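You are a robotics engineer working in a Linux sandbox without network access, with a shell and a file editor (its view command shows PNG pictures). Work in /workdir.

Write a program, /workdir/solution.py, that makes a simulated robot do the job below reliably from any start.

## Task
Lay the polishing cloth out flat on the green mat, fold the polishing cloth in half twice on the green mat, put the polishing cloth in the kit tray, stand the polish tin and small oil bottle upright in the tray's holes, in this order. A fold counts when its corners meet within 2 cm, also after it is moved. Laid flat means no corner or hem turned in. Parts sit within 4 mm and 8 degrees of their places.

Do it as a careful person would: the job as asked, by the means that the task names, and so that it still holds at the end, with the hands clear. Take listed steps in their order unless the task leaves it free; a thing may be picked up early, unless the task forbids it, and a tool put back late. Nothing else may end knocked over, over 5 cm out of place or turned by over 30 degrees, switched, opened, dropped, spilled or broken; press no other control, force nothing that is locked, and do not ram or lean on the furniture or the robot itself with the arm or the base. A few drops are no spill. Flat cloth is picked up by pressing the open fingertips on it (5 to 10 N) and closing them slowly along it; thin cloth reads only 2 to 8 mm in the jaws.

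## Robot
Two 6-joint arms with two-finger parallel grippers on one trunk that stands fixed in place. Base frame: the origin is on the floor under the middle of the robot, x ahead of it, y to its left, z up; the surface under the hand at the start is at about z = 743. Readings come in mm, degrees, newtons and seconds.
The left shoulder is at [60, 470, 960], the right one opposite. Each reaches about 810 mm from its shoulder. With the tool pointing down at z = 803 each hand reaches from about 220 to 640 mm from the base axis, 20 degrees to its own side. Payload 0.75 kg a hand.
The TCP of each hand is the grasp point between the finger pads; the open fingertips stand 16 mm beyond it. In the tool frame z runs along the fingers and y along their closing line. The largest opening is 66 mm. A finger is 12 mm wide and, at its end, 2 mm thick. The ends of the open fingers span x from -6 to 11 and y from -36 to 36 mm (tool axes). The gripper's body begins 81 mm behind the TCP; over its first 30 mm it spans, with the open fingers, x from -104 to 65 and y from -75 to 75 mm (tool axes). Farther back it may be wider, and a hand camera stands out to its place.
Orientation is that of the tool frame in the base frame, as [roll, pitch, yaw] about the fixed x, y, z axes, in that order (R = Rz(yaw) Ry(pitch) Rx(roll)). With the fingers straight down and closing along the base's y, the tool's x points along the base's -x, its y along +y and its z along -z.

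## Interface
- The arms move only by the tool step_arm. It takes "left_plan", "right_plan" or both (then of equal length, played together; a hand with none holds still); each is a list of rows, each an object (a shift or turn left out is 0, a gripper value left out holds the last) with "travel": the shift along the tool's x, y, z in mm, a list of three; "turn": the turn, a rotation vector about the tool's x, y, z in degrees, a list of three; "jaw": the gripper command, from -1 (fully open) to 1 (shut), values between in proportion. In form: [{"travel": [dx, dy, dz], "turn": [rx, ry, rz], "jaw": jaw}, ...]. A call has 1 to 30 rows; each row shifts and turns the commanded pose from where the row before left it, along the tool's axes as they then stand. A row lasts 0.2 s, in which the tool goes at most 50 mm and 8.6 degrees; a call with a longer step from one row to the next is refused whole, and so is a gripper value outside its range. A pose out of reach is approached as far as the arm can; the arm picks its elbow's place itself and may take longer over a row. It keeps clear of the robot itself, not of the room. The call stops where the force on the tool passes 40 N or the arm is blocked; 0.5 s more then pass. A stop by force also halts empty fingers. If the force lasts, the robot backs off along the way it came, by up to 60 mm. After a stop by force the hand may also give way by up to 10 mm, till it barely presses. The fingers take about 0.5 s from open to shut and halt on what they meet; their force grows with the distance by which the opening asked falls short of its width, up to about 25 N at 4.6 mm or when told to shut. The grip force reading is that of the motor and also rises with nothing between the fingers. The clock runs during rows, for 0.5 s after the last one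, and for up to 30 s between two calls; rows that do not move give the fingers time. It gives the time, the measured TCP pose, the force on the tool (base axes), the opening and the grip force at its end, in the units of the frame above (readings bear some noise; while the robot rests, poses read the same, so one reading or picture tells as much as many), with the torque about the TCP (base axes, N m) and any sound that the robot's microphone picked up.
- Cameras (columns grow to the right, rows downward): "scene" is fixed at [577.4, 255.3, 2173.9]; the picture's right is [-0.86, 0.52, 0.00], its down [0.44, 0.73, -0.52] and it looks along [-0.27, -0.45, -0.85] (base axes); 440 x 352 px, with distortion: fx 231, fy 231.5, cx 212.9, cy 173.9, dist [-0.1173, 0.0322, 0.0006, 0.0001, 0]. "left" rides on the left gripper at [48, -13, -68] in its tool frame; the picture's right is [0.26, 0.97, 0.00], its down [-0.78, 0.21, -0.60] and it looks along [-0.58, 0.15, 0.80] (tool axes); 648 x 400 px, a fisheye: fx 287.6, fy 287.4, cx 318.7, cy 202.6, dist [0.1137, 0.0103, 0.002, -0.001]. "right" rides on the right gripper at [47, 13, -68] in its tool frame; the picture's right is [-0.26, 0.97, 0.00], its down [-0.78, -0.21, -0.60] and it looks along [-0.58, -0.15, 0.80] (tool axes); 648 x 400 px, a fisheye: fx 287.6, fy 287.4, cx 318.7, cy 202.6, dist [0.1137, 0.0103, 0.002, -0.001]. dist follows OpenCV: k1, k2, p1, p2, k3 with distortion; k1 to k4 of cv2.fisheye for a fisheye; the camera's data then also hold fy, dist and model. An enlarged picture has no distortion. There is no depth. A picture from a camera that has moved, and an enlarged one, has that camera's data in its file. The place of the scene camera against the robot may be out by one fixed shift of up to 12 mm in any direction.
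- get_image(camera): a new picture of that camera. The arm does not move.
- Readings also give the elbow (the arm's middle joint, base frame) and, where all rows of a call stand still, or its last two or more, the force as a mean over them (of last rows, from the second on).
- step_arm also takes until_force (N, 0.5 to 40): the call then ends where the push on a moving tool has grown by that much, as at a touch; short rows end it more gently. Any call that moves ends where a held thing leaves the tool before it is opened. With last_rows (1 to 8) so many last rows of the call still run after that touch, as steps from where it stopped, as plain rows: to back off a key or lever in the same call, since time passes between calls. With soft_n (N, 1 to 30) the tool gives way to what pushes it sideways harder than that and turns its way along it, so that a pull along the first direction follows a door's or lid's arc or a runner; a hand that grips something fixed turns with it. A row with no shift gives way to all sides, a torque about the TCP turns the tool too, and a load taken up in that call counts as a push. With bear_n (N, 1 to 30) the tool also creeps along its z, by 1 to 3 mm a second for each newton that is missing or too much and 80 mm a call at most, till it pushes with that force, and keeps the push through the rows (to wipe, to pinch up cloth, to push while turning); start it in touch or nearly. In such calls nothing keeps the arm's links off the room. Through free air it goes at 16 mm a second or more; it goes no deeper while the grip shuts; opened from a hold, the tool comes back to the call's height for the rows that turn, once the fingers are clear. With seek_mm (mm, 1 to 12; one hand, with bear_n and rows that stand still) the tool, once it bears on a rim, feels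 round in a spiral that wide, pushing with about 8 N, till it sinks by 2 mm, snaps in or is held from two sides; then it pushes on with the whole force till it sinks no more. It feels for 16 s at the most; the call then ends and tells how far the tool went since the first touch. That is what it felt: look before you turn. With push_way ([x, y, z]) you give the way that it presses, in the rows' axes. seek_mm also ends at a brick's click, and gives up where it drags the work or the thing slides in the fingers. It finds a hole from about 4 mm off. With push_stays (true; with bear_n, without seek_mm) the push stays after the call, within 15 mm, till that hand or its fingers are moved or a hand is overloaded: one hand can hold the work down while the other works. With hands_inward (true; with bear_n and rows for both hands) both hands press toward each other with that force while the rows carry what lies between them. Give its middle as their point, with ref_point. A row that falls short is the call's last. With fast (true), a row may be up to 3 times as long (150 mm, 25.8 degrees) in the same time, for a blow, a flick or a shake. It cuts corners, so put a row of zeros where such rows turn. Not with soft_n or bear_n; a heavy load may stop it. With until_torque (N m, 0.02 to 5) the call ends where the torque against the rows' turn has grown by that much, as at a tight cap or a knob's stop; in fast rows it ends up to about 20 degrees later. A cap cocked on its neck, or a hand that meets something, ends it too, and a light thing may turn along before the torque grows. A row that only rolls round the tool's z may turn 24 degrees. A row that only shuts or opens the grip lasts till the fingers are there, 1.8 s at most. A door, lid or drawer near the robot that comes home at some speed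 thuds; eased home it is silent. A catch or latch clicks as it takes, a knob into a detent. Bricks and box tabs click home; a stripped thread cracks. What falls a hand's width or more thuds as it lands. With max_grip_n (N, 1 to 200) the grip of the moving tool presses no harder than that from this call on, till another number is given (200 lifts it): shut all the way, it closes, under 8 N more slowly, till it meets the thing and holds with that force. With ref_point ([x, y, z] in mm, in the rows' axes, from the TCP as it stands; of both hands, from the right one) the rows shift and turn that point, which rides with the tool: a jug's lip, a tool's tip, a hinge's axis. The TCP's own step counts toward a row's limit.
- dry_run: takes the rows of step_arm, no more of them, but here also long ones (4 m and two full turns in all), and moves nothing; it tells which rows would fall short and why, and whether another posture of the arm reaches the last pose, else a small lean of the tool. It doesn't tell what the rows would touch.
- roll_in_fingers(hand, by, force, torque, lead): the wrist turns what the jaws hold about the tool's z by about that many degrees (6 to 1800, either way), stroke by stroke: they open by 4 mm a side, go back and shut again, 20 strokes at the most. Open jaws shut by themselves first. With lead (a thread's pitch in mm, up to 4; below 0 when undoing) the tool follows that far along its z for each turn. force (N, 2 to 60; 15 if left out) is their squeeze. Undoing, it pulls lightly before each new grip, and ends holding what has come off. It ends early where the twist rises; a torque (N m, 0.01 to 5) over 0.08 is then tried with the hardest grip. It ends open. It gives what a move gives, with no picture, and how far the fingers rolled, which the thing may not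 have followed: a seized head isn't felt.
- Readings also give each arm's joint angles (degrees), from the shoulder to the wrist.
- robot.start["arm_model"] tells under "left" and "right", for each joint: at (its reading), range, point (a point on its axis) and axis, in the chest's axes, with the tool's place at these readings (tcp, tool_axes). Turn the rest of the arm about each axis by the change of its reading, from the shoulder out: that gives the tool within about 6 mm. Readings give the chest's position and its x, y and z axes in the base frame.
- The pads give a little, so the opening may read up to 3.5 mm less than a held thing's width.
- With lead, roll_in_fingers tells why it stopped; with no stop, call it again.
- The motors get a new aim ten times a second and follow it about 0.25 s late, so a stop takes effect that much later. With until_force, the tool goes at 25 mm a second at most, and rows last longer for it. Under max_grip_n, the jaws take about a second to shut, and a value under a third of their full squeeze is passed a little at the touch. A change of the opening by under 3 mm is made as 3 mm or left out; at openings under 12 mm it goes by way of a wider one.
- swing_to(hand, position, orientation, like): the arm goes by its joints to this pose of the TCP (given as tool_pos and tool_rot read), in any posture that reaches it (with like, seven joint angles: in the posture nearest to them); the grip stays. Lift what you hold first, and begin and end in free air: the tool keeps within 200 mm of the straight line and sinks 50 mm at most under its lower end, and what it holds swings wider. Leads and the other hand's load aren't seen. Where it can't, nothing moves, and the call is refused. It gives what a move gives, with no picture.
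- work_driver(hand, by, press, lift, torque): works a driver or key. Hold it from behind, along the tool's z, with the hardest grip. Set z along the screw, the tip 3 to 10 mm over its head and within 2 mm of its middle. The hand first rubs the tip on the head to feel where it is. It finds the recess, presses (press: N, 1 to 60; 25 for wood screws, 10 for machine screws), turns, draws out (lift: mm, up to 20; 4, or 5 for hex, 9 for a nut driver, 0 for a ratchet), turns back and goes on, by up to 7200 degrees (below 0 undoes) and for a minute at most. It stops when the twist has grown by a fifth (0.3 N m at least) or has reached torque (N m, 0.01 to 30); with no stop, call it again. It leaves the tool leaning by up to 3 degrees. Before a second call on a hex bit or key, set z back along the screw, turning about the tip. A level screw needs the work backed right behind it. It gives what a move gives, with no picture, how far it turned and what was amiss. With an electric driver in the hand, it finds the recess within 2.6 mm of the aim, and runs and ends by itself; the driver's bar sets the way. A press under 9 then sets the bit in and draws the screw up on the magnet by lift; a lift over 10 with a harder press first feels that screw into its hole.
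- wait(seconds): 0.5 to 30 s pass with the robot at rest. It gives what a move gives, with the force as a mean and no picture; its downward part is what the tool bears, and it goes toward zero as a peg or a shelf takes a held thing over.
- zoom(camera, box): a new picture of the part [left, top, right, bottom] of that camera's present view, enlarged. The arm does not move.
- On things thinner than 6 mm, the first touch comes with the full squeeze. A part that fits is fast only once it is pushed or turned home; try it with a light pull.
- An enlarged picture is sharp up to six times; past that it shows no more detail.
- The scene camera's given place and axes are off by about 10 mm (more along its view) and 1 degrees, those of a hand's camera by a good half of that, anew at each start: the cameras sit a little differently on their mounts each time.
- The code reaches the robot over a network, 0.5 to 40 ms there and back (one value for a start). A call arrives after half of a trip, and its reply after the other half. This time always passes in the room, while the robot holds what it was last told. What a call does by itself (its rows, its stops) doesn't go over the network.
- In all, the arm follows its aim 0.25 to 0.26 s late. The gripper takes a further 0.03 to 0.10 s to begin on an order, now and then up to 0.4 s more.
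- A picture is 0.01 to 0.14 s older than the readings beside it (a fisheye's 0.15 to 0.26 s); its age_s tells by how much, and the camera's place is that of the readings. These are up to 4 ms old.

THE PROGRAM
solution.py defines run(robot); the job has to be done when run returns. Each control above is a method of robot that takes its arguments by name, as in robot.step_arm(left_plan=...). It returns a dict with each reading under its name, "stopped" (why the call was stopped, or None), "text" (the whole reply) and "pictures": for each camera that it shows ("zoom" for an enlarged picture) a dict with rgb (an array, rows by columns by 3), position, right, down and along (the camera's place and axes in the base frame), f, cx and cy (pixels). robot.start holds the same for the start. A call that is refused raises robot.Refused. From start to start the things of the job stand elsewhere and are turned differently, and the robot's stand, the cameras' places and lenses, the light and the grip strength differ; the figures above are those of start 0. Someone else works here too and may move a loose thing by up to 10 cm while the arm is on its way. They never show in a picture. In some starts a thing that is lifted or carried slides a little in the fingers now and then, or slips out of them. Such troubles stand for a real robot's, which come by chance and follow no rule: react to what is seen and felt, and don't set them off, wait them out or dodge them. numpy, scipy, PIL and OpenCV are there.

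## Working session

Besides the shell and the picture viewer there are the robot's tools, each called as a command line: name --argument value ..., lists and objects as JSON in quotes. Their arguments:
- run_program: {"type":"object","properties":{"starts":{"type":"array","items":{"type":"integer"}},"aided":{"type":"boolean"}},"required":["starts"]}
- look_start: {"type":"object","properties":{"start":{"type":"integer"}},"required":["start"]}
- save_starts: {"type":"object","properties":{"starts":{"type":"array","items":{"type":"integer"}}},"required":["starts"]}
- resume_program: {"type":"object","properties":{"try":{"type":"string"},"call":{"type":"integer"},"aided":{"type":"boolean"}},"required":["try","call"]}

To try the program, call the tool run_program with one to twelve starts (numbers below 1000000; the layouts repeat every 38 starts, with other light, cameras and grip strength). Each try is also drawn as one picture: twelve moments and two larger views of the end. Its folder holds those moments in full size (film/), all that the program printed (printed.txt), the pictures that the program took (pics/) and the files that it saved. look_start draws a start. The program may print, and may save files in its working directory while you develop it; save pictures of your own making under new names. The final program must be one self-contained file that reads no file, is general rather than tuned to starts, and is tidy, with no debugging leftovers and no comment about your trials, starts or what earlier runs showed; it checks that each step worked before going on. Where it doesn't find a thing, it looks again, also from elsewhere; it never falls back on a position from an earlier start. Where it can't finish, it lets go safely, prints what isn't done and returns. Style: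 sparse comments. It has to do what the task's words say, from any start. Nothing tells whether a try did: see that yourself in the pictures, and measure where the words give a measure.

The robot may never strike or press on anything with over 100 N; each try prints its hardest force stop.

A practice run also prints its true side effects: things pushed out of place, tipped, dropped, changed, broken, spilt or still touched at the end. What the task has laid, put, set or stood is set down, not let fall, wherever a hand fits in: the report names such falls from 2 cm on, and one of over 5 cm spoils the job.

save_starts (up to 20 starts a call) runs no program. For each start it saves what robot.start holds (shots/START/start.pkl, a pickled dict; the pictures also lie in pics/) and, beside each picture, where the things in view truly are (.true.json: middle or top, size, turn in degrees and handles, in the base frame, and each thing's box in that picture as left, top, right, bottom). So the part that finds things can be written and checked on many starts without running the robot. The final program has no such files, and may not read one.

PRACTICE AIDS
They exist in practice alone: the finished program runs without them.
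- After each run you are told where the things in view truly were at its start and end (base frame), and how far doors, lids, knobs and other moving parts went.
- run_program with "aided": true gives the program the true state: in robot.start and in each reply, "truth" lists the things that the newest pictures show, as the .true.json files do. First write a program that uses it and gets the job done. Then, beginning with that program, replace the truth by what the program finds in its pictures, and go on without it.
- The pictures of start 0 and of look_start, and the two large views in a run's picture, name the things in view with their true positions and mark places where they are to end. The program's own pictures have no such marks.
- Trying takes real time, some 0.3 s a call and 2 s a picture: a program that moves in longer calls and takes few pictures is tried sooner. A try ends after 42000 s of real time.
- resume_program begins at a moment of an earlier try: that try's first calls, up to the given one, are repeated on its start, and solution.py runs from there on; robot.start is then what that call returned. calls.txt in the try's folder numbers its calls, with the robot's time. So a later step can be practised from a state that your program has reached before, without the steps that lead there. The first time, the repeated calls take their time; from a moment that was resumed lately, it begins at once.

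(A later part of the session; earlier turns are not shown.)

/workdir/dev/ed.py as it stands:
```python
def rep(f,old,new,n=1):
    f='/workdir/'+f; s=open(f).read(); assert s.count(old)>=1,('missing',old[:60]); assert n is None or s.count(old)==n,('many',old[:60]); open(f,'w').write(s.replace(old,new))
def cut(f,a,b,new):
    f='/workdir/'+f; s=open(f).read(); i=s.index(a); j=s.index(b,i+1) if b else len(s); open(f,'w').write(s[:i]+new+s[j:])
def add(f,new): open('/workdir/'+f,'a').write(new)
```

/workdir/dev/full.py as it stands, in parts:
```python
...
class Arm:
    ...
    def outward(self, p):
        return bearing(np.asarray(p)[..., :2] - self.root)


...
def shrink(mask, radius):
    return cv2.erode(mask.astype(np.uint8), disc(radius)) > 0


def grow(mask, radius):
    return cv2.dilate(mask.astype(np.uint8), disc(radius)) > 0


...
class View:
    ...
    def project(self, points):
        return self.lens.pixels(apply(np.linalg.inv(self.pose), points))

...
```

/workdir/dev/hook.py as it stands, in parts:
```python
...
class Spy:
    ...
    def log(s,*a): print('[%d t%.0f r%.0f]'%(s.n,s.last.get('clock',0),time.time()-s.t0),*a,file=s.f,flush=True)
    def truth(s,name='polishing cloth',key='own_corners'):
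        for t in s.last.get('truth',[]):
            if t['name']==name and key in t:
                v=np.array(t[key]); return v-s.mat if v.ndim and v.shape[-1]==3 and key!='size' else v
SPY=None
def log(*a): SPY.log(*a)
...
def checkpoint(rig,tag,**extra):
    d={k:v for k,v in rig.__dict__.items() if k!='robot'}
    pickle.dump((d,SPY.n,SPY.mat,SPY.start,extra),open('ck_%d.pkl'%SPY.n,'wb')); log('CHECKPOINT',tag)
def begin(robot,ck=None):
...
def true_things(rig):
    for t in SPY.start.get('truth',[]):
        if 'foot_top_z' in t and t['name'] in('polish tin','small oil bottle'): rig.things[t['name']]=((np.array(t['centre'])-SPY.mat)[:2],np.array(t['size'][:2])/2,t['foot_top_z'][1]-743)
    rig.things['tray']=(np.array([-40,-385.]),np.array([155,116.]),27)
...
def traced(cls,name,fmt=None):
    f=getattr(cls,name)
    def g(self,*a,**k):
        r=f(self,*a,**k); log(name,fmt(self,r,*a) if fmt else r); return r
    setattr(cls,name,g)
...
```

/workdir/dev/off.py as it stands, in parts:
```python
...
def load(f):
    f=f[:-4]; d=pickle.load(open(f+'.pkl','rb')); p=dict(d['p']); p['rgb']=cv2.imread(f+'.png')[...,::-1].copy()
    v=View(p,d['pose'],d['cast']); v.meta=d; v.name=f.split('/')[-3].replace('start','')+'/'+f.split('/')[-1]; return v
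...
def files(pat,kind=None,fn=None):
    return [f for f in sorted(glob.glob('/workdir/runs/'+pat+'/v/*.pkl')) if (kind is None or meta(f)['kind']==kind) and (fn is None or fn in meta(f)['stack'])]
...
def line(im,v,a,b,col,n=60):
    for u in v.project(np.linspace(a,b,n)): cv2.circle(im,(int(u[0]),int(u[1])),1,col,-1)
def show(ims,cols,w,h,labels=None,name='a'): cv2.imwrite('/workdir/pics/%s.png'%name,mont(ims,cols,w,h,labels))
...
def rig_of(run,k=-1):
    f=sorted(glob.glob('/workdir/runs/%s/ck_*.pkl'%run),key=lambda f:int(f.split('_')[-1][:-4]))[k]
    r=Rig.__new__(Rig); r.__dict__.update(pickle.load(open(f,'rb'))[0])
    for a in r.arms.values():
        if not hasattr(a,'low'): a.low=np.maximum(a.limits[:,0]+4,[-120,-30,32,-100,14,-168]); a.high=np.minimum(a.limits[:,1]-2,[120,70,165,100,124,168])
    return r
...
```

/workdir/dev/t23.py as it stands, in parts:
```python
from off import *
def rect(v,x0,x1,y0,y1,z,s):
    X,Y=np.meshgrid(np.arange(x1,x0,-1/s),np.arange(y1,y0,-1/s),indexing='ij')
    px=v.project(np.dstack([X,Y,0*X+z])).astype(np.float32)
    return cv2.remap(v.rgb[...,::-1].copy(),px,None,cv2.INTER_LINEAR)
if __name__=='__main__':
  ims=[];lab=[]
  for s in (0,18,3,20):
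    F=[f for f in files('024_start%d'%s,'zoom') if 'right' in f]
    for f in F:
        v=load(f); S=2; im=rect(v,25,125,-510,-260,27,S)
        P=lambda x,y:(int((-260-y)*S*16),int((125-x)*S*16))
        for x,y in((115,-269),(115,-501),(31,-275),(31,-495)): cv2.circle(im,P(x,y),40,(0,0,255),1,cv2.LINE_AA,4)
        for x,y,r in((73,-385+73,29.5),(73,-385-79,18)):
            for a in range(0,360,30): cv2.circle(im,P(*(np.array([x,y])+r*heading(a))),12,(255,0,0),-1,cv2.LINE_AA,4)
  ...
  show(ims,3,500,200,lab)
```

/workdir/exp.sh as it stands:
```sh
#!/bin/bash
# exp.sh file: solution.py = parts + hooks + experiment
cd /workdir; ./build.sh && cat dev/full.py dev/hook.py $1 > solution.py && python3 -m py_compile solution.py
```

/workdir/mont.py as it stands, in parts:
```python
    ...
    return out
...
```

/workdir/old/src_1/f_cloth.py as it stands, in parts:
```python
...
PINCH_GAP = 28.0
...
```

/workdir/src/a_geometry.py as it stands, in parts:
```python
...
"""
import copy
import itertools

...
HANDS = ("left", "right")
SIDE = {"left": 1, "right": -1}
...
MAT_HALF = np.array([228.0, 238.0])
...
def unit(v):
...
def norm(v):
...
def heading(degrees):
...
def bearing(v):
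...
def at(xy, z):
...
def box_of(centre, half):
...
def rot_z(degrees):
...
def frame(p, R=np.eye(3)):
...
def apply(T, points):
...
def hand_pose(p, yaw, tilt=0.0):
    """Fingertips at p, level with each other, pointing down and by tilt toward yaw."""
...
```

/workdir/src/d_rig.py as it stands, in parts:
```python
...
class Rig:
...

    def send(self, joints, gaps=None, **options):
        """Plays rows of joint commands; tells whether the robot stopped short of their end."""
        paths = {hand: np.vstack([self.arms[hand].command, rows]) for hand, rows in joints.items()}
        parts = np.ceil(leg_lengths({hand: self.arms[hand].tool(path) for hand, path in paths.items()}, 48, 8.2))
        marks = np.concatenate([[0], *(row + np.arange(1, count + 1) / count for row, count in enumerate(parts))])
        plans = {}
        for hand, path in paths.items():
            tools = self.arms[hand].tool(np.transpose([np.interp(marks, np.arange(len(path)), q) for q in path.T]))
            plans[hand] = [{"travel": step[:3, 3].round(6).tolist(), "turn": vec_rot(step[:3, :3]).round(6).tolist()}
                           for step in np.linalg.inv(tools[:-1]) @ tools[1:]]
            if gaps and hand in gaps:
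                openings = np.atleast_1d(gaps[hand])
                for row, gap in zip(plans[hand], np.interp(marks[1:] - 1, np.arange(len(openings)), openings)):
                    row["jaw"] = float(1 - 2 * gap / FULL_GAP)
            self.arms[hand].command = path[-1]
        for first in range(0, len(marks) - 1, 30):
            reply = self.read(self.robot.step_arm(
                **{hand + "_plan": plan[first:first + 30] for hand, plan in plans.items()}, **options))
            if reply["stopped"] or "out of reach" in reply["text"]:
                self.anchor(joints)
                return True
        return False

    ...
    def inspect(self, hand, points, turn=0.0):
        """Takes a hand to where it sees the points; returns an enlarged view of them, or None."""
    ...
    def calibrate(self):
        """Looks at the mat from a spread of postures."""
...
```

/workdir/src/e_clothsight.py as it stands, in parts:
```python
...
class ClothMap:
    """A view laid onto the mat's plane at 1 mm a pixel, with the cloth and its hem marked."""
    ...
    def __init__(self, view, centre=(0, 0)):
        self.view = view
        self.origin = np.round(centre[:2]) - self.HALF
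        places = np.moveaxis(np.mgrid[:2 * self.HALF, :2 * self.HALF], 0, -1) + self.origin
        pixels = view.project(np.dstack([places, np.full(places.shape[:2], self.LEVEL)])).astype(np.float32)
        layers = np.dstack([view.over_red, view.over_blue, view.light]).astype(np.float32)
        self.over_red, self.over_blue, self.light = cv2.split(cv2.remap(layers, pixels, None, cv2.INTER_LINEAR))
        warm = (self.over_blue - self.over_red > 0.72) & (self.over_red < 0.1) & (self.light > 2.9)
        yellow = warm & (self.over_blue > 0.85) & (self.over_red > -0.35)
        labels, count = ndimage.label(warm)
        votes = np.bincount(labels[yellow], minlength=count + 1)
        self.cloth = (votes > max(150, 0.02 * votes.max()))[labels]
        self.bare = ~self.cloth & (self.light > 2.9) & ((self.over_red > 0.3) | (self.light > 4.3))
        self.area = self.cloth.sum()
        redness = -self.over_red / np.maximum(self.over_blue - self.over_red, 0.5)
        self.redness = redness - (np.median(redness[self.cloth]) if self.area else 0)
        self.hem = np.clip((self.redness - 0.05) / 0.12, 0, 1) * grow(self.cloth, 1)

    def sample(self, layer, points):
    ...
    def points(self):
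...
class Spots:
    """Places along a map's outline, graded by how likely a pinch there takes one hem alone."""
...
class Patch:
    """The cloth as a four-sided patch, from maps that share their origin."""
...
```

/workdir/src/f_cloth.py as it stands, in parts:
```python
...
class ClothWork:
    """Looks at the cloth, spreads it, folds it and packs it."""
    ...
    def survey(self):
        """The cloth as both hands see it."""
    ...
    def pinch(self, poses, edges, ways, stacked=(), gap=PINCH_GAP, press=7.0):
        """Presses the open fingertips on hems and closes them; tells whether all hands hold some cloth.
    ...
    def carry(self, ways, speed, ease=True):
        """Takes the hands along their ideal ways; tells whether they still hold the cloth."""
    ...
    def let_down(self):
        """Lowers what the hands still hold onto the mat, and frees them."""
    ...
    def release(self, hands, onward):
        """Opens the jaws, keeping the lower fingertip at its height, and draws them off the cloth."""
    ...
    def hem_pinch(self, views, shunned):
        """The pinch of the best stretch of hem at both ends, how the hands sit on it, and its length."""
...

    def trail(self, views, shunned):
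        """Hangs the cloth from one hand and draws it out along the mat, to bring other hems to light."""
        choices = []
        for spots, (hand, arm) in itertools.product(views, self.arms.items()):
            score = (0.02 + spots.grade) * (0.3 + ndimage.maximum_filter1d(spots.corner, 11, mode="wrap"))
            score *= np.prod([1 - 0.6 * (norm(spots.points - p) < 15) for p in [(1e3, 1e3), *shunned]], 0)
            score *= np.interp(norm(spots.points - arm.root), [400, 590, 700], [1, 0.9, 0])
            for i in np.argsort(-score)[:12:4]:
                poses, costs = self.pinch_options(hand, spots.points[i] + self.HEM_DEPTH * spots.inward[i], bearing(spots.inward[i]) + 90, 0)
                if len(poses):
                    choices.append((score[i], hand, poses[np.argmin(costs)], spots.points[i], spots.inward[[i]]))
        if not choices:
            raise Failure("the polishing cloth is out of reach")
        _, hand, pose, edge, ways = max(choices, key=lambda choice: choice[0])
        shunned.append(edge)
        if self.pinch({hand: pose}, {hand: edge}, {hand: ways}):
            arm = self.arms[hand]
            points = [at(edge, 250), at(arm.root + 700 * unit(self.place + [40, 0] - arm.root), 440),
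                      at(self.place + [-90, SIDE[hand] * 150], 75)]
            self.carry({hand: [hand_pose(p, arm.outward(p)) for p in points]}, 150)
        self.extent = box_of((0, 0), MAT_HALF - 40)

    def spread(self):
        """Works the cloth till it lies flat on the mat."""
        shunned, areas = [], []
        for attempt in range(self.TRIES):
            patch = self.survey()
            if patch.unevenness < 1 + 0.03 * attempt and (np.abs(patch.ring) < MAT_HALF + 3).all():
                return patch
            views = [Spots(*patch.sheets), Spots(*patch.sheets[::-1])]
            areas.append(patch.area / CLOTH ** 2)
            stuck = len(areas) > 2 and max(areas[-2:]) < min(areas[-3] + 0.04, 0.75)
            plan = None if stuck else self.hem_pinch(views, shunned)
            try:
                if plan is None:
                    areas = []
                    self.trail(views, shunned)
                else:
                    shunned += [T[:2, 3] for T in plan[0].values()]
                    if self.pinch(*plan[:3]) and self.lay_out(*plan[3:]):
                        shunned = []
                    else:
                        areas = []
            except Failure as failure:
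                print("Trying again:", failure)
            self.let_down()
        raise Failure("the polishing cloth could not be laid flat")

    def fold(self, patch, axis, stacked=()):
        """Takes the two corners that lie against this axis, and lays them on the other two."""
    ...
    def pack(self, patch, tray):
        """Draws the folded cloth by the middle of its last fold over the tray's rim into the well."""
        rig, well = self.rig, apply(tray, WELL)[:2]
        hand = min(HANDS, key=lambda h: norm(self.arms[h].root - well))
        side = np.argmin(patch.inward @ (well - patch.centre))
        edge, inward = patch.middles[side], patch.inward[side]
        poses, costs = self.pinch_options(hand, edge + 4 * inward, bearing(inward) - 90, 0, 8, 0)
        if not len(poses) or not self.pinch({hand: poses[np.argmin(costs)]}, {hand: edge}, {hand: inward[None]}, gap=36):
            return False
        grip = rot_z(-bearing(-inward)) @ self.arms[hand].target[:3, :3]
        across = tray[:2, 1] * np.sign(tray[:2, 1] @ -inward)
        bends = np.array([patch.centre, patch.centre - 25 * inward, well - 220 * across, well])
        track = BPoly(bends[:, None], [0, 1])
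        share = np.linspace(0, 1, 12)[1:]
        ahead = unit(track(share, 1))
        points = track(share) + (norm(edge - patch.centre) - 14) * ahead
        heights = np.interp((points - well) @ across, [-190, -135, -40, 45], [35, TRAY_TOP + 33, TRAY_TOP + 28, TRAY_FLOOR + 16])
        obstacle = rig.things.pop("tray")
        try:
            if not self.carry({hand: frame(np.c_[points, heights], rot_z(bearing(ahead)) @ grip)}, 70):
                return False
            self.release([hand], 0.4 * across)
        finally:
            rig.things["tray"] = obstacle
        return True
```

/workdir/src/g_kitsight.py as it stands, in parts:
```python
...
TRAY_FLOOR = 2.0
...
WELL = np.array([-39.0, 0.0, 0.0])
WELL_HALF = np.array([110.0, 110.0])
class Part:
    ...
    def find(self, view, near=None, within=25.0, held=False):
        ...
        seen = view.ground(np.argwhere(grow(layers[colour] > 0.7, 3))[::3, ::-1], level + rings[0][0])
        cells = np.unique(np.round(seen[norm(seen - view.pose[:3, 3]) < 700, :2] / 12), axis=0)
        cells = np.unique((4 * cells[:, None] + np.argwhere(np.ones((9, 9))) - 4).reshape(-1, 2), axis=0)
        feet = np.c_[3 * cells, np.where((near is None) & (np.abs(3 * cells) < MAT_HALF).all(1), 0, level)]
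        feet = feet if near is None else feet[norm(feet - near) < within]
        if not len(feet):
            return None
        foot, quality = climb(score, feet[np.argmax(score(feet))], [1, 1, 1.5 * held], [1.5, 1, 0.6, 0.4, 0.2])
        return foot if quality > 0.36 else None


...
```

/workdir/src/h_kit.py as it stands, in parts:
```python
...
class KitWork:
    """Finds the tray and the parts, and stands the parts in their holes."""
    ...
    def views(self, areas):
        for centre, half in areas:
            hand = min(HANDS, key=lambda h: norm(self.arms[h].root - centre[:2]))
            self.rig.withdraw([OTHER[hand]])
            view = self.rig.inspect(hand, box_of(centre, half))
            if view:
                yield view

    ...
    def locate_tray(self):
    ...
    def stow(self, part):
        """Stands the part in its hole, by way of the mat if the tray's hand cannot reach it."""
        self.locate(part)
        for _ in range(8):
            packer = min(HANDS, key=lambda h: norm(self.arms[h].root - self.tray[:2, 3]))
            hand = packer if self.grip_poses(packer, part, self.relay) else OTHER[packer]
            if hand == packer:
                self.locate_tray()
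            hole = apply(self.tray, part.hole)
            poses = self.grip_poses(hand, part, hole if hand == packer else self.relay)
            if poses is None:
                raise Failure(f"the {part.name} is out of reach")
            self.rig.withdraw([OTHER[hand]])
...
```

```bash
cd /workdir/dev && cat > t46.py <<'E'
# colours of cloth and tray wood
from off import *
import matplotlib; matplotlib.use('Agg')
E
cat > t46.py <<'E'
from off import *
W=np.zeros((300,500));C=W.copy(); n=0
for f in files('03[58]*','look','survey')[::9]:
    v=load(f); s=ClothMap(v,(0,-150)); P=s.points()
    if not len(P) or P[:,1].min()<-250: continue
    g=np.argwhere(np.ones((290,215)))+[-185,-492]; g=np.c_[g,np.full(len(g),20)]; u=v.project(g); g=g[(u>2).all(1)&(u<[645,397]).all(1)]
    for H,r,b in ((W,v.sample(v.over_red,g),v.sample(v.over_blue,g)),(C,s.over_red[shrink(s.cloth,2)],s.over_blue[shrink(s.cloth,2)])):
        H+=np.histogram2d(r,b,(300,500),[(-1,.5),(-.3,2.2)])[0]
    n+=1
im=np.dstack([np.log1p(W)*25,np.log1p(C)*25,np.log1p(C)*25]).clip(0,255).astype(np.uint8)
for b in (0,.5,1,1.5): cv2.line(im,(int((b+.3)*200),0),(int((b+.3)*200),300),(90,90,90))
for r in (-.5,0): cv2.line(im,(0,int((r+1)*200)),(500,int((r+1)*200)),(90,90,90))
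cv2.line(im,(int((-.28+.3)*200),0),(int((1.22+.3)*200),300),(0,0,255))
cv2.imwrite('/workdir/pics/a.png',im); print(n)
E
python3 t46.py
```

```text
55
```

View /workdir/pics/a.png

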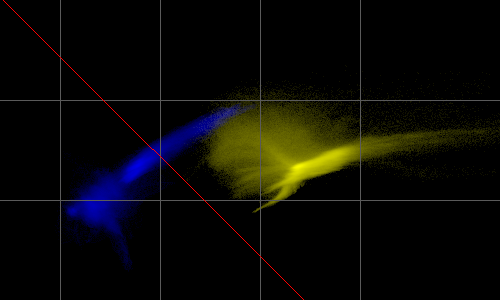

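```bash
cd /workdir/dev && python3 - <<'E'
from ed import *
E_='src/e_clothsight.py'; F='src/f_cloth.py'
rep(E_,'        labels, count = ndimage.label(warm)\n','        labels, count = ndimage.label(warm & (self.over_blue + 0.8 * self.over_red > 0.43) & grow(yellow, 9))\n')
rep(E_,'        votes = np.bincount(labels[yellow], minlength=count + 1)\n','        votes = np.bincount(labels[yellow], minlength=count + 1)\n')
rep(F,'''    def trail(self, views, shunned):
        """Hangs the cloth from one hand and draws it out along the mat, to bring other hems to light."""
''','''    def corner_pinch(self, views, shunned):
        """The best pinch by one hand, at a corner if there is one."""
''')
cut(F,'        _, hand, pose, edge, ways = max(choices','    def spread','''        return max(choices, key=lambda choice: choice[0])[1:]

    def trail(self, hand, pose, edge, ways, gap=PINCH_GAP):
        """Hangs the cloth from one hand and draws it out along the mat, to bring other hems to light."""
        if self.pinch({hand: pose}, {hand: edge}, {hand: ways}, gap=gap):
            arm = self.arms[hand]
            points = [at(edge, 250), at(arm.root + 700 * unit(self.place + [40, 0] - arm.root), 440),
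                      at(self.place + [-90, SIDE[hand] * 150], 75)]
            self.carry({hand: [hand_pose(p, arm.outward(p)) for p in points]}, 150)

    def unpack(self, point, tray):
        """Takes the cloth out of the tray again, by a pinch near this point."""
        inside = np.clip((apply(np.linalg.inv(tray), at(point, 0)) - WELL)[:2], 45 - WELL_HALF, WELL_HALF - 45)
        point = apply(tray, WELL + at(inside, TRAY_FLOOR + 1))
        hand = self.rig.nearer(point)
        yaw = self.arms[hand].outward(point)
        with self.rig.touching("tray"):
            self.trail(hand, hand_pose(point, yaw), point[:2], heading([yaw + 90]), 44)
        self.extent = box_of((0, 0), MAT_HALF - 40)

''')
rep(F,'''                    areas = []
                    self.trail(views, shunned)
''','''                    plan = self.corner_pinch(views, shunned)
                    areas, shunned, self.extent = [], [*shunned, plan[2]], box_of((0, 0), MAT_HALF - 40)
                    self.trail(*plan)
''')
cut(F,'        obstacle = rig.things.pop("tray")',None,'''        with rig.touching("tray"):
            laid = self.carry({hand: frame(np.c_[points, heights], rot_z(bearing(ahead)) @ grip)}, 70)
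            self.release([hand], 0.4 * across)
        return laid
''')
rep(F,'hand = min(HANDS, key=lambda h: norm(self.arms[h].root - well))','hand = rig.nearer(well)')
rep('src/d_rig.py','    def send(self','''    def nearer(self, point):
        return min(HANDS, key=lambda hand: norm(self.arms[hand].root - point[:2]))

    @contextlib.contextmanager
    def touching(self, name):
        """Lets the hands come close to this thing for a while."""
        thing = self.things.pop(name)
        try:
            yield
        finally:
            self.things[name] = thing

    def send(self''')
rep('src/a_geometry.py','import copy\n','import contextlib\nimport copy\n')
rep('src/h_kit.py','min(HANDS, key=lambda h: norm(self.arms[h].root - centre[:2]))','self.rig.nearer(centre)')
rep('src/h_kit.py','min(HANDS, key=lambda h: norm(self.arms[h].root - self.tray[:2, 3]))','self.rig.nearer(self.tray[:2, 3])')
rep('src/g_kitsight.py','quality > 0.36 else','quality > (0.36 if near is None else 0.2) else')
add('dev/hook.py',"traced(ClothWork,'unpack')\n")
E
cat > e20.py <<'E'
@guarded
def run(robot):
    global SNAP
    SNAP=False
    rig=begin(robot); rig.calibrate(); true_things(rig); W=ClothWork(rig); W.TRIES=7; K=KitWork(rig); K.tray=frame([-40,-385,0])
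    for cycle in range(2):
        if time.time()-SPY.t0>1000: break
        SNAP=False; P=W.spread(); checkpoint(rig,'flat',P=P); SNAP=True
        try:
            if W.fold(P,0):
                P=W.survey(); checkpoint(rig,'strip',P=P)
                if W.fold(P,1,['right']):
                    P=W.survey(); K.locate_tray(); checkpoint(rig,'packet',P=P,tray=K.tray)
                    if W.pack(P,K.tray):
                        well=apply(K.tray,WELL); P=Patch([ClothMap(rig.inspect('right',box_of(well,WELL_HALF)),well)]); checkpoint(rig,'packed',P=P,tray=K.tray)
                        if cycle==0 and time.time()-SPY.t0<900: W.unpack(P.centre,K.tray)
                        else: break
        except Failure as e: log(traceback.format_exc()[-600:])
        W.let_down()
E
cd .. && ./exp.sh dev/e20.py && cd dev && python3 t42.py | head -1 && cat > t47.py <<'E'
# hem_pinch on logged surveys
from off import *
import re
for run in sys.argv[1:]:
    rig=rig_of(run); W=ClothWork(rig); F=files(run,'zoom')
    for l in open('/workdir/runs/%s/log.txt'%run):
        m=re.match(r'\[(\d+) .*\] patch u([\d.]+).* a(\d\.\d+)',l)
        if m:
            n=int(m[1]); V=[load(f) for f in F if int(os.path.basename(f)[:4])<=n][-2:]; S=[ClothMap(v) for v in V]; C=truth(V[1])[:,:2]
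            p=W.hem_pinch([Spots(*S),Spots(*S[::-1])],[]); P=Patch(S)
            print(n,m[3],'%.2f'%(P.area/326**2),p and [(len(p[2][h]),int(norm(C-p[1][h]).min())) for h in HANDS],p and p[4],end='; ')
    print()
E
python3 t47.py 038_start25 038_start28
```

```text
0 [493 -19] [P [375 -90 0 407 90 0] R [[24 0] [19 0]] True P [668 -29 29 518 0 3] R [[-28 26] [6 -8]] True P [441 0 0] R [[0 0]] True] ap25 j2 -2.5
38 0.26 0.26 [(2, 2), (1, 76)] 136; 69 0.60 0.60 [(1, 12), (1, 42)] 216; 111 0.94 0.93 [(1, 35), (2, 10)] 224; 154 1.00 0.99 [(2, 2), (1, 26)] 284; 189 0.51 0.50 [(2, 6), (2, 9)] 284; 273 0.57 0.51 [(1, 8), (1, 28)] 300; 306 1.00 0.99 [(2, 11), (2, 4)] 292; 351 0.27 0.26 [(1, 9), (1, 13)] 208; 378 0.29 0.29 [(1, 113), (2, 1)] 296; 413 0.91 0.90 [(2, 7), (1, 15)] 292; 454 0.98 0.98 [(2, 5), (1, 25)] 280; 
34 0.27 0.27 [(1, 9), (2, 69)] 200; 82 0.73 0.72 [(1, 15), (1, 103)] 192; 109 1.00 0.98 [(1, 38), (1, 28)] 248; 162 1.01 1.00 [(2, 3), (2, 14)] 300; 197 0.51 0.50 [(2, 13), (2, 10)] 292; 252 0.29 0.29 [(1, 132), (1, 21)] 176; 261 0.29 0.29 [(1, 133), (1, 17)] 176; 291 0.56 0.55 [(2, 4), (2, 2)] 232; 348 0.99 0.97 [(2, 1), (2, 1)] 292; 383 0.51 0.50 [(2, 9), (2, 0)] 296; 438 0.30 0.29 [(2, 4), (2, 155)] 136; 
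```

```bash
cd /workdir/dev && python3 - <<'E'
from off import *
ims=[]
for f in [glob.glob('/workdir/runs/038_start28/v/0348*.pkl')[0],glob.glob('/workdir/runs/038_start28/v/0347*.pkl')[0],glob.glob('/workdir/runs/038_start28/v/0109*.pkl')[0],files('030_start1','zoom')[-1]]:
    v=load(f); s=ClothMap(v,(0,-100)); im=np.dstack([s.bare*120,s.cloth*200,((s.over_blue-s.over_red>.72)&(s.over_red<.1))*255]).astype(np.uint8); c=s.points().mean(0).astype(int)-s.origin.astype(int); ims.append(im[max(c[0]-190,0):c[0]+190,max(c[1]-190,0):c[1]+190][::-1,::-1].copy())
show(ims,4,380,380)
E
```

```text
(no output)
```

View /workdir/pics/a.png

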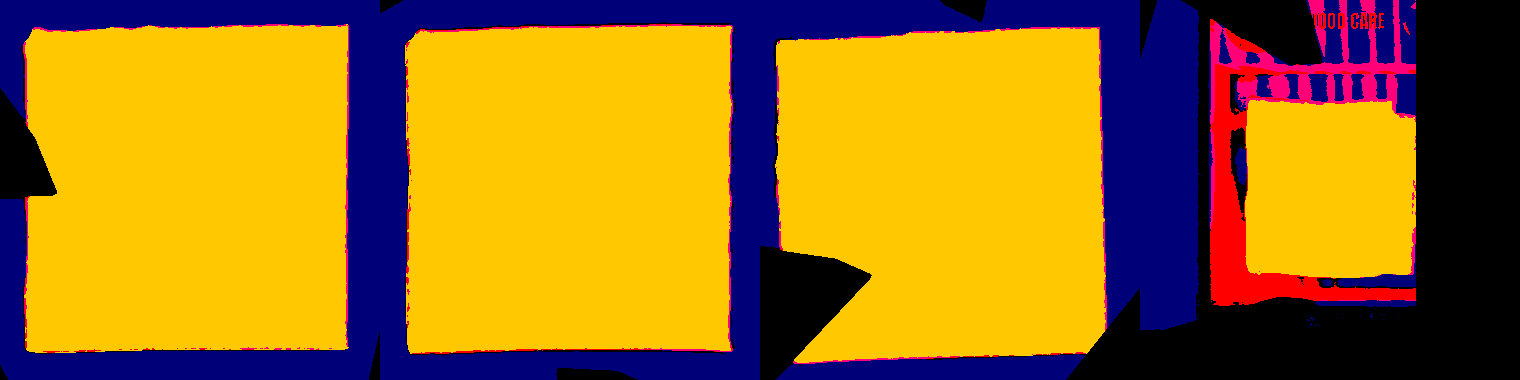

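```bash
cd /workdir/dev && python3 - <<'E'
from ed import *
rep('src/e_clothsight.py','        labels, count = ndimage.label(warm & (self.over_blue + 0.8 * self.over_red > 0.43) & grow(yellow, 9))\n','''        wood = grow(shrink((self.over_blue + 0.8 * self.over_red < 0.43) & (self.over_red < -0.05), 3), 3)
        labels, count = ndimage.label(warm & ~wood & grow(yellow, 9))
''')
E
cd .. && ./exp.sh dev/e20.py && cd dev && python3 t47.py 038_start28
```

```text
34 0.27 0.27 [(1, 11), (2, 75)] 192; 82 0.73 0.73 [(2, 0), (1, 15)] 284; 109 1.00 1.00 [(1, 40), (1, 28)] 244; 162 1.01 1.01 [(2, 2), (1, 14)] 292; 197 0.51 0.51 [(2, 2), (2, 1)] 292; 252 0.29 0.29 [(2, 145), (1, 20)] 176; 261 0.29 0.29 [(2, 145), (1, 20)] 176; 291 0.56 0.56 [(2, 1), (2, 2)] 228; 348 0.99 0.99 [(2, 2), (2, 3)] 292; 383 0.51 0.51 [(2, 8), (2, 1)] 296; 438 0.30 0.30 [(2, 1), (2, 128)] 172; 
```

run_program --starts '[10,20,11,28,21,3,0,26]' --aided true

```text
start 10: the program ran to its end; ended at 373 s after 286 calls; force stops 0; side effects: none; picture: runs/039_start10/film.png
truly, at the start (base frame, mm): polishing cloth middle [373.0, -40.0, 757.0], its own corners [[345.0, 59.0, 753.0], [378.0, -47.0, 744.0], [452.0, -190.0, 747.0], [308.0, 12.0, 744.0]], 27% lying open; green mat top [393.0, -19.0, 743.0], turned -90.0 degrees; kit tray top [314.0, -404.0, 745.0], turned -90.0 degrees; polish tin middle [247.0, 307.0, 754.0], turned 86.0 degrees; small oil bottle middle [528.0, 299.0, 777.0], turned 171.0 degrees; kit tray middle [353.0, -404.0, 755.0], turned -90.0 degrees
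truly, at the end (base frame, mm): polishing cloth middle [404.0, 37.0, 745.0], its own corners [[499.0, 189.0, 745.0], [455.0, -132.0, 744.0], [471.0, -126.0, 750.0], [491.0, 182.0, 751.0]], 51% lying open; green mat top [393.0, -19.0, 743.0], turned -90.0 degrees; kit tray top [314.0, -404.0, 745.0], turned -90.0 degrees; polish tin middle [247.0, 307.0, 754.0], turned 86.0 degrees; small oil bottle middle [528.0, 299.0, 777.0], turned 171.0 degrees; kit tray middle [353.0, -404.0, 755.0], turned -90.0 degrees; sample fob middle [554.0, 620.0, 760.0], turned -90.0 degrees; four-slot shelf middle [383.0, 680.0, 746.0], turned -90.0 degrees; three-slot shelf middle [473.0, 680.0, 746.0], turned -90.0 degrees; yellow sample disc middle [602.0, 631.0, 773.0], turned -90.0 degrees; sample fob middle [554.0, 667.0, 760.0], turned -90.0 degrees; teal dowel middle [340.0, -749.0, 783.0], turned -90.0 degrees; teal dowel middle [378.0, -749.0, 783.0], turned -90.0 degrees; teal dowel middle [302.0, -749.0, 783.0], turned -90.0 degrees; teal dowel middle [416.0, -749.0, 783.0], turned -90.0 degrees; teal dowel middle [454.0, -749.0, 783.0], turned -90.0 degrees

start 20: the program ran to its end; ended at 359 s after 261 calls; force stops 0; side effects: none; picture: runs/039_start20/film.png
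truly, at the start (base frame, mm): polishing cloth middle [432.0, 46.0, 760.0], its own corners [[352.0, 112.0, 744.0], [425.0, 29.0, 744.0], [572.0, 14.0, 744.0], [357.0, 48.0, 753.0]], 21% lying open; green mat top [443.0, 81.0, 743.0], turned -90.0 degrees; kit tray top [364.0, -304.0, 745.0], turned -90.0 degrees; polish tin middle [618.0, 404.0, 754.0], turned -167.0 degrees; small oil bottle middle [300.0, 378.0, 777.0], turned -22.0 degrees; kit tray middle [403.0, -304.0, 755.0], turned -90.0 degrees
truly, at the end (base frame, mm): polishing cloth middle [372.0, -258.0, 757.0], its own corners [[474.0, -209.0, 772.0], [282.0, -342.0, 747.0], [487.0, -193.0, 786.0], [467.0, -210.0, 773.0]], 30% lying open; green mat top [443.0, 81.0, 743.0], turned -90.0 degrees; kit tray top [364.0, -304.0, 745.0], turned -90.0 degrees; polish tin middle [618.0, 404.0, 754.0], turned -167.0 degrees; small oil bottle middle [300.0, 378.0, 777.0], turned -22.0 degrees; kit tray middle [403.0, -304.0, 755.0], turned -90.0 degrees; teal dowel middle [352.0, -649.0, 783.0], turned -90.0 degrees; teal dowel middle [390.0, -649.0, 783.0], turned -90.0 degrees; teal dowel middle [428.0, -649.0, 783.0], turned -90.0 degrees

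start 11: the program ran to its end; ended at 371 s after 279 calls; force stops 0; side effects: care cloth is still touched; picture: runs/039_start11/film.png
truly, at the start (base frame, mm): polishing cloth middle [401.0, -46.0, 757.0], its own corners [[327.0, 48.0, 744.0], [412.0, -49.0, 744.0], [512.0, -138.0, 744.0], [331.0, -57.0, 744.0]], 27% lying open; green mat top [393.0, 31.0, 743.0], turned -90.0 degrees; kit tray top [314.0, -354.0, 745.0], turned -90.0 degrees; polish tin middle [355.0, 324.0, 754.0], turned 81.0 degrees; small oil bottle middle [434.0, 327.0, 777.0], turned 94.0 degrees; kit tray middle [353.0, -354.0, 755.0], turned -90.0 degrees
truly, at the end (base frame, mm): polishing cloth middle [451.0, 18.0, 745.0], its own corners [[619.0, 175.0, 744.0], [591.0, -139.0, 767.0], [282.0, -135.0, 744.0], [313.0, 174.0, 744.0]], 98% lying open; green mat top [393.0, 31.0, 743.0], turned -90.0 degrees; kit tray top [314.0, -354.0, 745.0], turned -90.0 degrees; polish tin middle [355.0, 324.0, 754.0], turned 81.0 degrees; small oil bottle middle [434.0, 327.0, 777.0], turned 94.0 degrees; teak offcut middle [768.0, -329.0, 751.0], turned -102.0 degrees; kit tray middle [353.0, -354.0, 755.0], turned -90.0 degrees; enamel can middle [778.0, -469.0, 767.0], turned -81.0 degrees
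EXC Failure('a move was out of reach or in the way of something')

start 28: the program ran to its end; ended at 204 s after 152 calls; force stops 0; side effects: care cloth is still touched; picture: runs/039_start28/film.png
truly, at the start (base frame, mm): polishing cloth middle [496.0, -29.0, 759.0], its own corners [[412.0, 34.0, 744.0], [478.0, -44.0, 744.0], [646.0, -105.0, 744.0], [428.0, -52.0, 744.0]], 27% lying open; green mat top [443.0, -19.0, 743.0], turned -90.0 degrees; kit tray top [364.0, -404.0, 745.0], turned -90.0 degrees; polish tin middle [374.0, 289.0, 754.0], turned -87.0 degrees; small oil bottle middle [513.0, 261.0, 777.0], turned 16.0 degrees
truly, at the end (base frame, mm): polishing cloth middle [491.0, 12.0, 745.0], its own corners [[629.0, 174.0, 766.0], [655.0, -141.0, 745.0], [331.0, -157.0, 744.0], [335.0, 163.0, 744.0]], 98% lying open; green mat top [443.0, -19.0, 743.0], turned -90.0 degrees; kit tray top [364.0, -404.0, 745.0], turned -90.0 degrees; polish tin middle [374.0, 289.0, 754.0], turned -87.0 degrees; small oil bottle middle [513.0, 261.0, 777.0], turned 16.0 degrees; teak offcut middle [818.0, -379.0, 751.0], turned -102.0 degrees; kit tray middle [403.0, -404.0, 755.0], turned -90.0 degrees; enamel can middle [828.0, -519.0, 767.0], turned -81.0 degrees
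EXC Failure('a move was out of reach or in the way of something')

start 21: the program ran to its end; ended at 315 s after 230 calls; force stops 0; side effects: none; picture: runs/039_start21/film.png
truly, at the start (base frame, mm): polishing cloth middle [471.0, -24.0, 758.0], its own corners [[387.0, 30.0, 744.0], [482.0, -38.0, 744.0], [614.0, -57.0, 756.0], [391.0, -19.0, 745.0]], 24% lying open; green mat top [443.0, -69.0, 743.0], turned -90.0 degrees; kit tray top [364.0, -454.0, 745.0], turned -90.0 degrees; polish tin middle [392.0, 234.0, 754.0], turned -136.0 degrees; small oil bottle middle [477.0, 231.0, 777.0], turned 65.0 degrees; kit tray middle [403.0, -454.0, 755.0], turned -90.0 degrees
truly, at the end (base frame, mm): polishing cloth middle [355.0, -456.0, 749.0], its own corners [[420.0, -366.0, 748.0], [421.0, -370.0, 746.0], [419.0, -373.0, 753.0], [405.0, -363.0, 746.0]], 26% lying open; green mat top [443.0, -69.0, 743.0], turned -90.0 degrees; kit tray top [364.0, -454.0, 745.0], turned -90.0 degrees; polish tin middle [392.0, 234.0, 754.0], turned -136.0 degrees; small oil bottle middle [477.0, 231.0, 777.0], turned 65.0 degrees; kit tray middle [403.0, -454.0, 755.0], turned -90.0 degrees; four-slot shelf middle [433.0, 630.0, 746.0], turned -90.0 degrees; teal dowel middle [352.0, -799.0, 783.0], turned -90.0 degrees; teal dowel middle [390.0, -799.0, 783.0], turned -90.0 degrees; teal dowel middle [428.0, -799.0, 783.0], turned -90.0 degrees; teal dowel middle [466.0, -799.0, 783.0], turned -90.0 degrees; dowel holder middle [428.0, -799.0, 751.0], turned -90.0 degrees; yellow sample disc middle [652.0, 581.0, 773.0], turned -90.0 degrees; teal dowel middle [504.0, -799.0, 783.0], turned -90.0 degrees

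start 3: the program ran to its end; ended at 328 s after 250 calls; force stops 1, the hardest at 40 N; side effects: none; picture: runs/039_start3/film.png
truly, at the start (base frame, mm): polishing cloth middle [380.0, 110.0, 761.0], its own corners [[317.0, 189.0, 744.0], [388.0, 115.0, 744.0], [488.0, 10.0, 744.0], [319.0, 130.0, 748.0]], 21% lying open; green mat top [443.0, 131.0, 743.0], turned -90.0 degrees; kit tray top [364.0, -254.0, 745.0], turned -90.0 degrees; polish tin middle [497.0, 422.0, 754.0], turned 90.0 degrees; small oil bottle middle [262.0, 423.0, 777.0], turned -114.0 degrees; kit tray middle [403.0, -254.0, 755.0], turned -90.0 degrees
truly, at the end (base frame, mm): polishing cloth middle [404.0, 86.0, 745.0], its own corners [[496.0, 241.0, 744.0], [460.0, -83.0, 744.0], [470.0, -81.0, 751.0], [487.0, 233.0, 749.0]], 51% lying open; green mat top [443.0, 131.0, 743.0], turned -90.0 degrees; kit tray top [364.0, -254.0, 745.0], turned -90.0 degrees; polish tin middle [497.0, 422.0, 754.0], turned 90.0 degrees; small oil bottle middle [262.0, 423.0, 777.0], turned -114.0 degrees; kit tray middle [403.0, -254.0, 755.0], turned -90.0 degrees; teal dowel middle [352.0, -599.0, 783.0], turned -90.0 degrees; teal dowel middle [390.0, -599.0, 783.0], turned -90.0 degrees; teal dowel middle [428.0, -599.0, 783.0], turned -90.0 degrees; teal dowel middle [466.0, -599.0, 783.0], turned -90.0 degrees; dowel holder middle [428.0, -599.0, 751.0], turned -90.0 degrees; teal dowel middle [504.0, -599.0, 783.0], turned -90.0 degrees

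start 0: the program ran to its end; ended at 232 s after 164 calls; force stops 0; side effects: care cloth is still touched; picture: runs/039_start0/film.png
truly, at the start (base frame, mm): polishing cloth middle [527.0, -31.0, 758.0], its own corners [[487.0, 74.0, 751.0], [524.0, -35.0, 744.0], [611.0, -105.0, 747.0], [472.0, 26.0, 749.0]], 24% lying open; green mat top [493.0, -19.0, 743.0], turned -90.0 degrees; kit tray top [414.0, -404.0, 745.0], turned -90.0 degrees; polish tin middle [313.0, 280.0, 754.0], turned -92.0 degrees; small oil bottle middle [448.0, 271.0, 777.0], turned 172.0 degrees; kit tray middle [453.0, -404.0, 755.0], turned -90.0 degrees
truly, at the end (base frame, mm): polishing cloth middle [484.0, 19.0, 745.0], its own corners [[326.0, 187.0, 744.0], [651.0, 168.0, 744.0], [628.0, -143.0, 756.0], [324.0, -126.0, 744.0]], 98% lying open; green mat top [493.0, -19.0, 743.0], turned -90.0 degrees; polish tin middle [313.0, 280.0, 754.0], turned -92.0 degrees; small oil bottle middle [448.0, 271.0, 777.0], turned 172.0 degrees; kit tray middle [453.0, -404.0, 755.0], turned -90.0 degrees; teak offcut middle [868.0, -379.0, 751.0], turned -102.0 degrees
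EXC Failure('a move was out of reach or in the way of something')

start 26: the program ran to its end; ended at 372 s after 252 calls; force stops 0; side effects: none; picture: runs/039_start26/film.png
truly, at the start (base frame, mm): polishing cloth middle [347.0, 136.0, 759.0], its own corners [[265.0, 191.0, 744.0], [342.0, 139.0, 744.0], [487.0, 90.0, 744.0], [275.0, 114.0, 744.0]], 27% lying open; green mat top [393.0, 131.0, 743.0], turned -90.0 degrees; kit tray top [314.0, -254.0, 745.0], turned -90.0 degrees; polish tin middle [280.0, 436.0, 754.0], turned 155.0 degrees; small oil bottle middle [506.0, 416.0, 777.0], turned 86.0 degrees; kit tray middle [353.0, -254.0, 755.0], turned -90.0 degrees
truly, at the end (base frame, mm): polishing cloth middle [388.0, 54.0, 745.0], its own corners [[462.0, -111.0, 744.0], [459.0, 216.0, 745.0], [471.0, 212.0, 750.0], [462.0, -98.0, 754.0]], 50% lying open; green mat top [393.0, 131.0, 743.0], turned -90.0 degrees; kit tray top [314.0, -254.0, 745.0], turned -90.0 degrees; polish tin middle [280.0, 436.0, 754.0], turned 155.0 degrees; small oil bottle middle [506.0, 416.0, 777.0], turned 86.0 degrees; kit tray middle [353.0, -254.0, 755.0], turned -90.0 degrees; teal dowel middle [340.0, -599.0, 783.0], turned -90.0 degrees; teal dowel middle [378.0, -599.0, 783.0], turned -90.0 degrees; teal dowel middle [302.0, -599.0, 783.0], turned -90.0 degrees; teal dowel middle [416.0, -599.0, 783.0], turned -90.0 degrees; teal dowel middle [454.0, -599.0, 783.0], turned -90.0 degrees; dowel holder middle [378.0, -599.0, 751.0], turned -90.0 degrees
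```

```bash
cd /workdir/dev; python3 t43.py '039*' '(fold|pack) True' 105 185 1 4; python3 sp.py '039*'
```

```text
13
0: <34 a0.24> p11[1.8 4.8] lay132/145 <76 a0.53> p11[2.0 2.0] lay192/249 <108 a0.98 u2.1> STOP127 short  can: row 2 (row 2: joint 2 at its end (1 is at the shoulder); s STOP138 short  can: row 3 (row 3: joint 2 at its end (1 is at the shoulder); s STOP140 short  can: row 2 (row 2: joint 2 at its end (1 is at the shoulder); s STOP145 short  can: row 1 (row 1: joint 2 at its end (1 is at the shoulder); s STOP147 short  can: row 2 (row 2: joint 2 at its end (1 is at the shoulder); s STOP154 short  can: row 1 (row 1: joint 2 at its end (1 is at the shoulder); s STOP160 short  can: row 1 (row 1: joint 2 at its end (1 is at the shoulder); s p22[35.0 1.5] INF164 apart 203 m-8 r95 devmod.Failure: a move was out of reach or in the way of something t232
10: <34 a0.27> p12[1.9 1.6] lay296/310 <76 a0.98 u0.5> p22[1.5 1.6] fold <146 [159 327 165 329] b [2 3 2 4] r3 s7 a0.50 [100 100 100 2]  MIS [15, 9]> STOP147 short  can: row 20 (row 20: the arm would meet the robot's body; short devmod.Failure: an arm was stopped on its way <159 [158 326 166 331] b [2 3 2 6] r5 s7 a0.51 [100 100 100 1]  MIS [15, 9]> p22[1.3 1.6] lay296/319 <217 a1.01 u0.4> STOP250 short  can: row 1 (row 1: the arm would meet the robot's body; short b p22[1.6 1.1] fold <279 [166 327 162 331] b [1 7 3 5] r6 s8 a0.51 [100 100 100 2]  MIS [12, 18]> STOP280 short  can: row 11 (row 11: the arm would meet the other arm; short by STOP280 refused swing_to it found no way there; nothing moved STOP280 refused swing_to it found no way there; nothing moved devmod.Failure: an arm was stopped on its way STOP281 short  can: row 1 (row 1: the arm would meet the other arm; short by 1 STOP281 refused swing_to it found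 no way there; nothing moved t370
11: <34 a0.28> p12[2.2 1.6] lay264/266 <79 a0.98 u0.8> p22[1.6 1.6] fold <125 [161 324 163 330] b [1 6 1 4] r5 s9 a0.50 [100 100 100 2]  MIS [23, 17]> STOP126 short  can: row 16 (row 16: the arm would meet the other arm; short by STOP127 refused swing_to it found no way there; nothing moved devmod.Failure: an arm was stopped on its way <136 [161 325 163 331] b [1 6 2 4] r5 s9 a0.50 [100 100 100 2]  MIS [23, 17]> p22[35.0 1.9] <197 [154 321 164 326] b [2 6 8 4] r8 s11 a0.49 [100 100 100 2]  MIS [23, 6]> p11[1.9 2.2] lay252/264 <223 a0.99 u1.1> STOP242 short  can: row 2 (row 2: joint 2 at its end (1 is at the shoulder); s STOP253 short  can: row 3 (row 3: joint 2 at its end (1 is at the shoulder); s STOP255 short  can: row 3 (row 3: joint 2 at its end (1 is at the shoulder); s STOP261 short  can: row 2 (row 2: joint 2 at its end (1 is at the shoulder); s STOP268 short  can: row 1 (row 1: joint 2 at its end (1 is at the shoulder); s STOP274 short  can: row 1 (row 1: joint 2 at its end (1 is at the shoulder); s p22[35.0 2.2] INF278 apart 129 m-21 r102 devmod.Failure: a move was out of reach or in the way of something t371
20: <34 a0.21> p12[1.6 2.0] lay284/309 <75 a0.98 u0.5> p22[1.6 2.0] fold <124 [166 324 160 329] b [3 1 7 1] r8 s8 a0.51 [100 99 100 2]  MIS [16, 22]> STOP125 short  can: row 4 (row 4: the arm would meet the other arm; short by 2 STOP125 refused swing_to it found no way there; nothing moved devmod.Failure: an arm was stopped on its way <135 [166 323 161 329] b [3 1 8 2] r8 s8 a0.51 [100 99 100 2]  MIS [16, 22]> p12[1.6 1.6] lay264/282 <163 a1.00 u0.5> p22[2.0 1.6] fold <198 [169 327 162 332] b [4 6 9 2] r8 s8 a0.52 [100 99 99 3]  MIS [9, 26]> lifts_stack p22[1.2 2.0] fold <237 [208 175 181 166] b [14 7 5 11] r11 s13 a0.31 [57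 97 88 93]  MIS 257> p1[65.9 7.0] pack <260 [139 271 182 178] b [34 12 3 9] r31 s57 a0.32 [94 88 93 7]  MIS 256> t359
21: <38 a0.24> p11[1.8 1.8] lay140/154 <69 a0.54> p11[1.9 1.4] lay216/232 <95 a1.00 u0.6> p22[1.8 1.2] fold <143 [163 329 163 329] b [1 1 2 2] r1 s6 a0.51 [100 100 100 2]  MIS [8, 16]> lifts_stack STOP166 short  can: row 3 (row 3: joint 2 at its end (1 is at the shoulder); s p22[2.4 2.2] fold <196 [167 175 164 164] b [2 2 10 2] r6 s16 a0.27 [1 100 100 2]  MIS 18> p1[66.0 2.3] pack <230 [162 179 170 163] b [1 1 9 1] r8 s18 a0.27 [23 100 100 36]  MIS 18> t314
26: <38 a0.27> p21[1.8 1.6] lay296/297 <82 a0.98 u0.7> p22[1.3 1.0] fold <139 [167 329 158 330] b [5 3 4 3] r4 s8 a0.51 [100 100 100 2]  MIS [7, 11]> foldFAIL <148 [167 329 158 329] b [6 3 5 3] r5 s8 a0.51 [100 100 100 2]  MIS [7, 11]> p22[2.1 1.0] lay296/328 <191 a1.00 u0.7> p22[1.5 1.5] fold <249 [160 325 163 330] b [2 4 2 2] r8 s6 a0.51 [100 98 100 2]  MIS [16, 13]> foldFAIL t369
28: <34 a0.27> p12[1.2 1.2] lay192/256 <84 a0.96 u2.2> STOP103 short  can: row 1 (row 1: joint 2 at its end (1 is at the shoulder); s STOP115 short  can: row 3 (row 3: joint 2 at its end (1 is at the shoulder); s STOP118 short  can: row 2 (row 2: joint 2 at its end (1 is at the shoulder); s STOP124 short  can: row 2 (row 2: joint 2 at its end (1 is at the shoulder); s STOP127 short  can: row 1 (row 1: joint 2 at its end (1 is at the shoulder); s STOP135 short  can: row 2 (row 2: joint 2 at its end (1 is at the shoulder); s STOP138 short  can: row 2 (row 2: joint 2 at its end (1 is at the shoulder); s STOP144 short  can: row 1 (row 1: joint 2 at its end (1 is at the shoulder); s STOP147 short  can: row 1 (row 1: joint 2 at its end (1 is at the shoulder); s STOP150 short  can: row 2 (row 2: joint 2 at its end (1 is at the shoulder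); s p22[2.0 35.2] INF152 apart 188 m-6 r98 devmod.Failure: a move was out of reach or in the way of something t204
3: <38 a0.21> p12[1.1 1.8] lay264/296 <80 a0.98 u0.6> p22[1.3 1.3] fold <152 [160 330 164 330] b [5 2 7 5] r6 s9 a0.51 [100 100 100 1]  MIS [19, 7]> STOP153 short  can: row 10 (row 10: the arm would meet the other arm; short by STOP153 refused swing_to it found no way there; nothing moved STOP153 refused swing_to it found no way there; nothing moved devmod.Failure: an arm was stopped on its way STOP154 short  can: row 1 (row 1: the arm would meet the other arm; short by 1 STOP154 refused swing_to it found no way there; nothing moved <162 [161 330 164 330] b [5 2 7 5] r6 s9 a0.50 [100 100 100 1]  MIS [19, 7]> p22[1.1 1.1] lay288/334 <188 a1.01 u0.6> p22[2.0 1.1] fold STOP242 step_arm stopped in row 16 (right hand): the force on the tool passed devmod.Failure: an arm was stopped on its way t325
```

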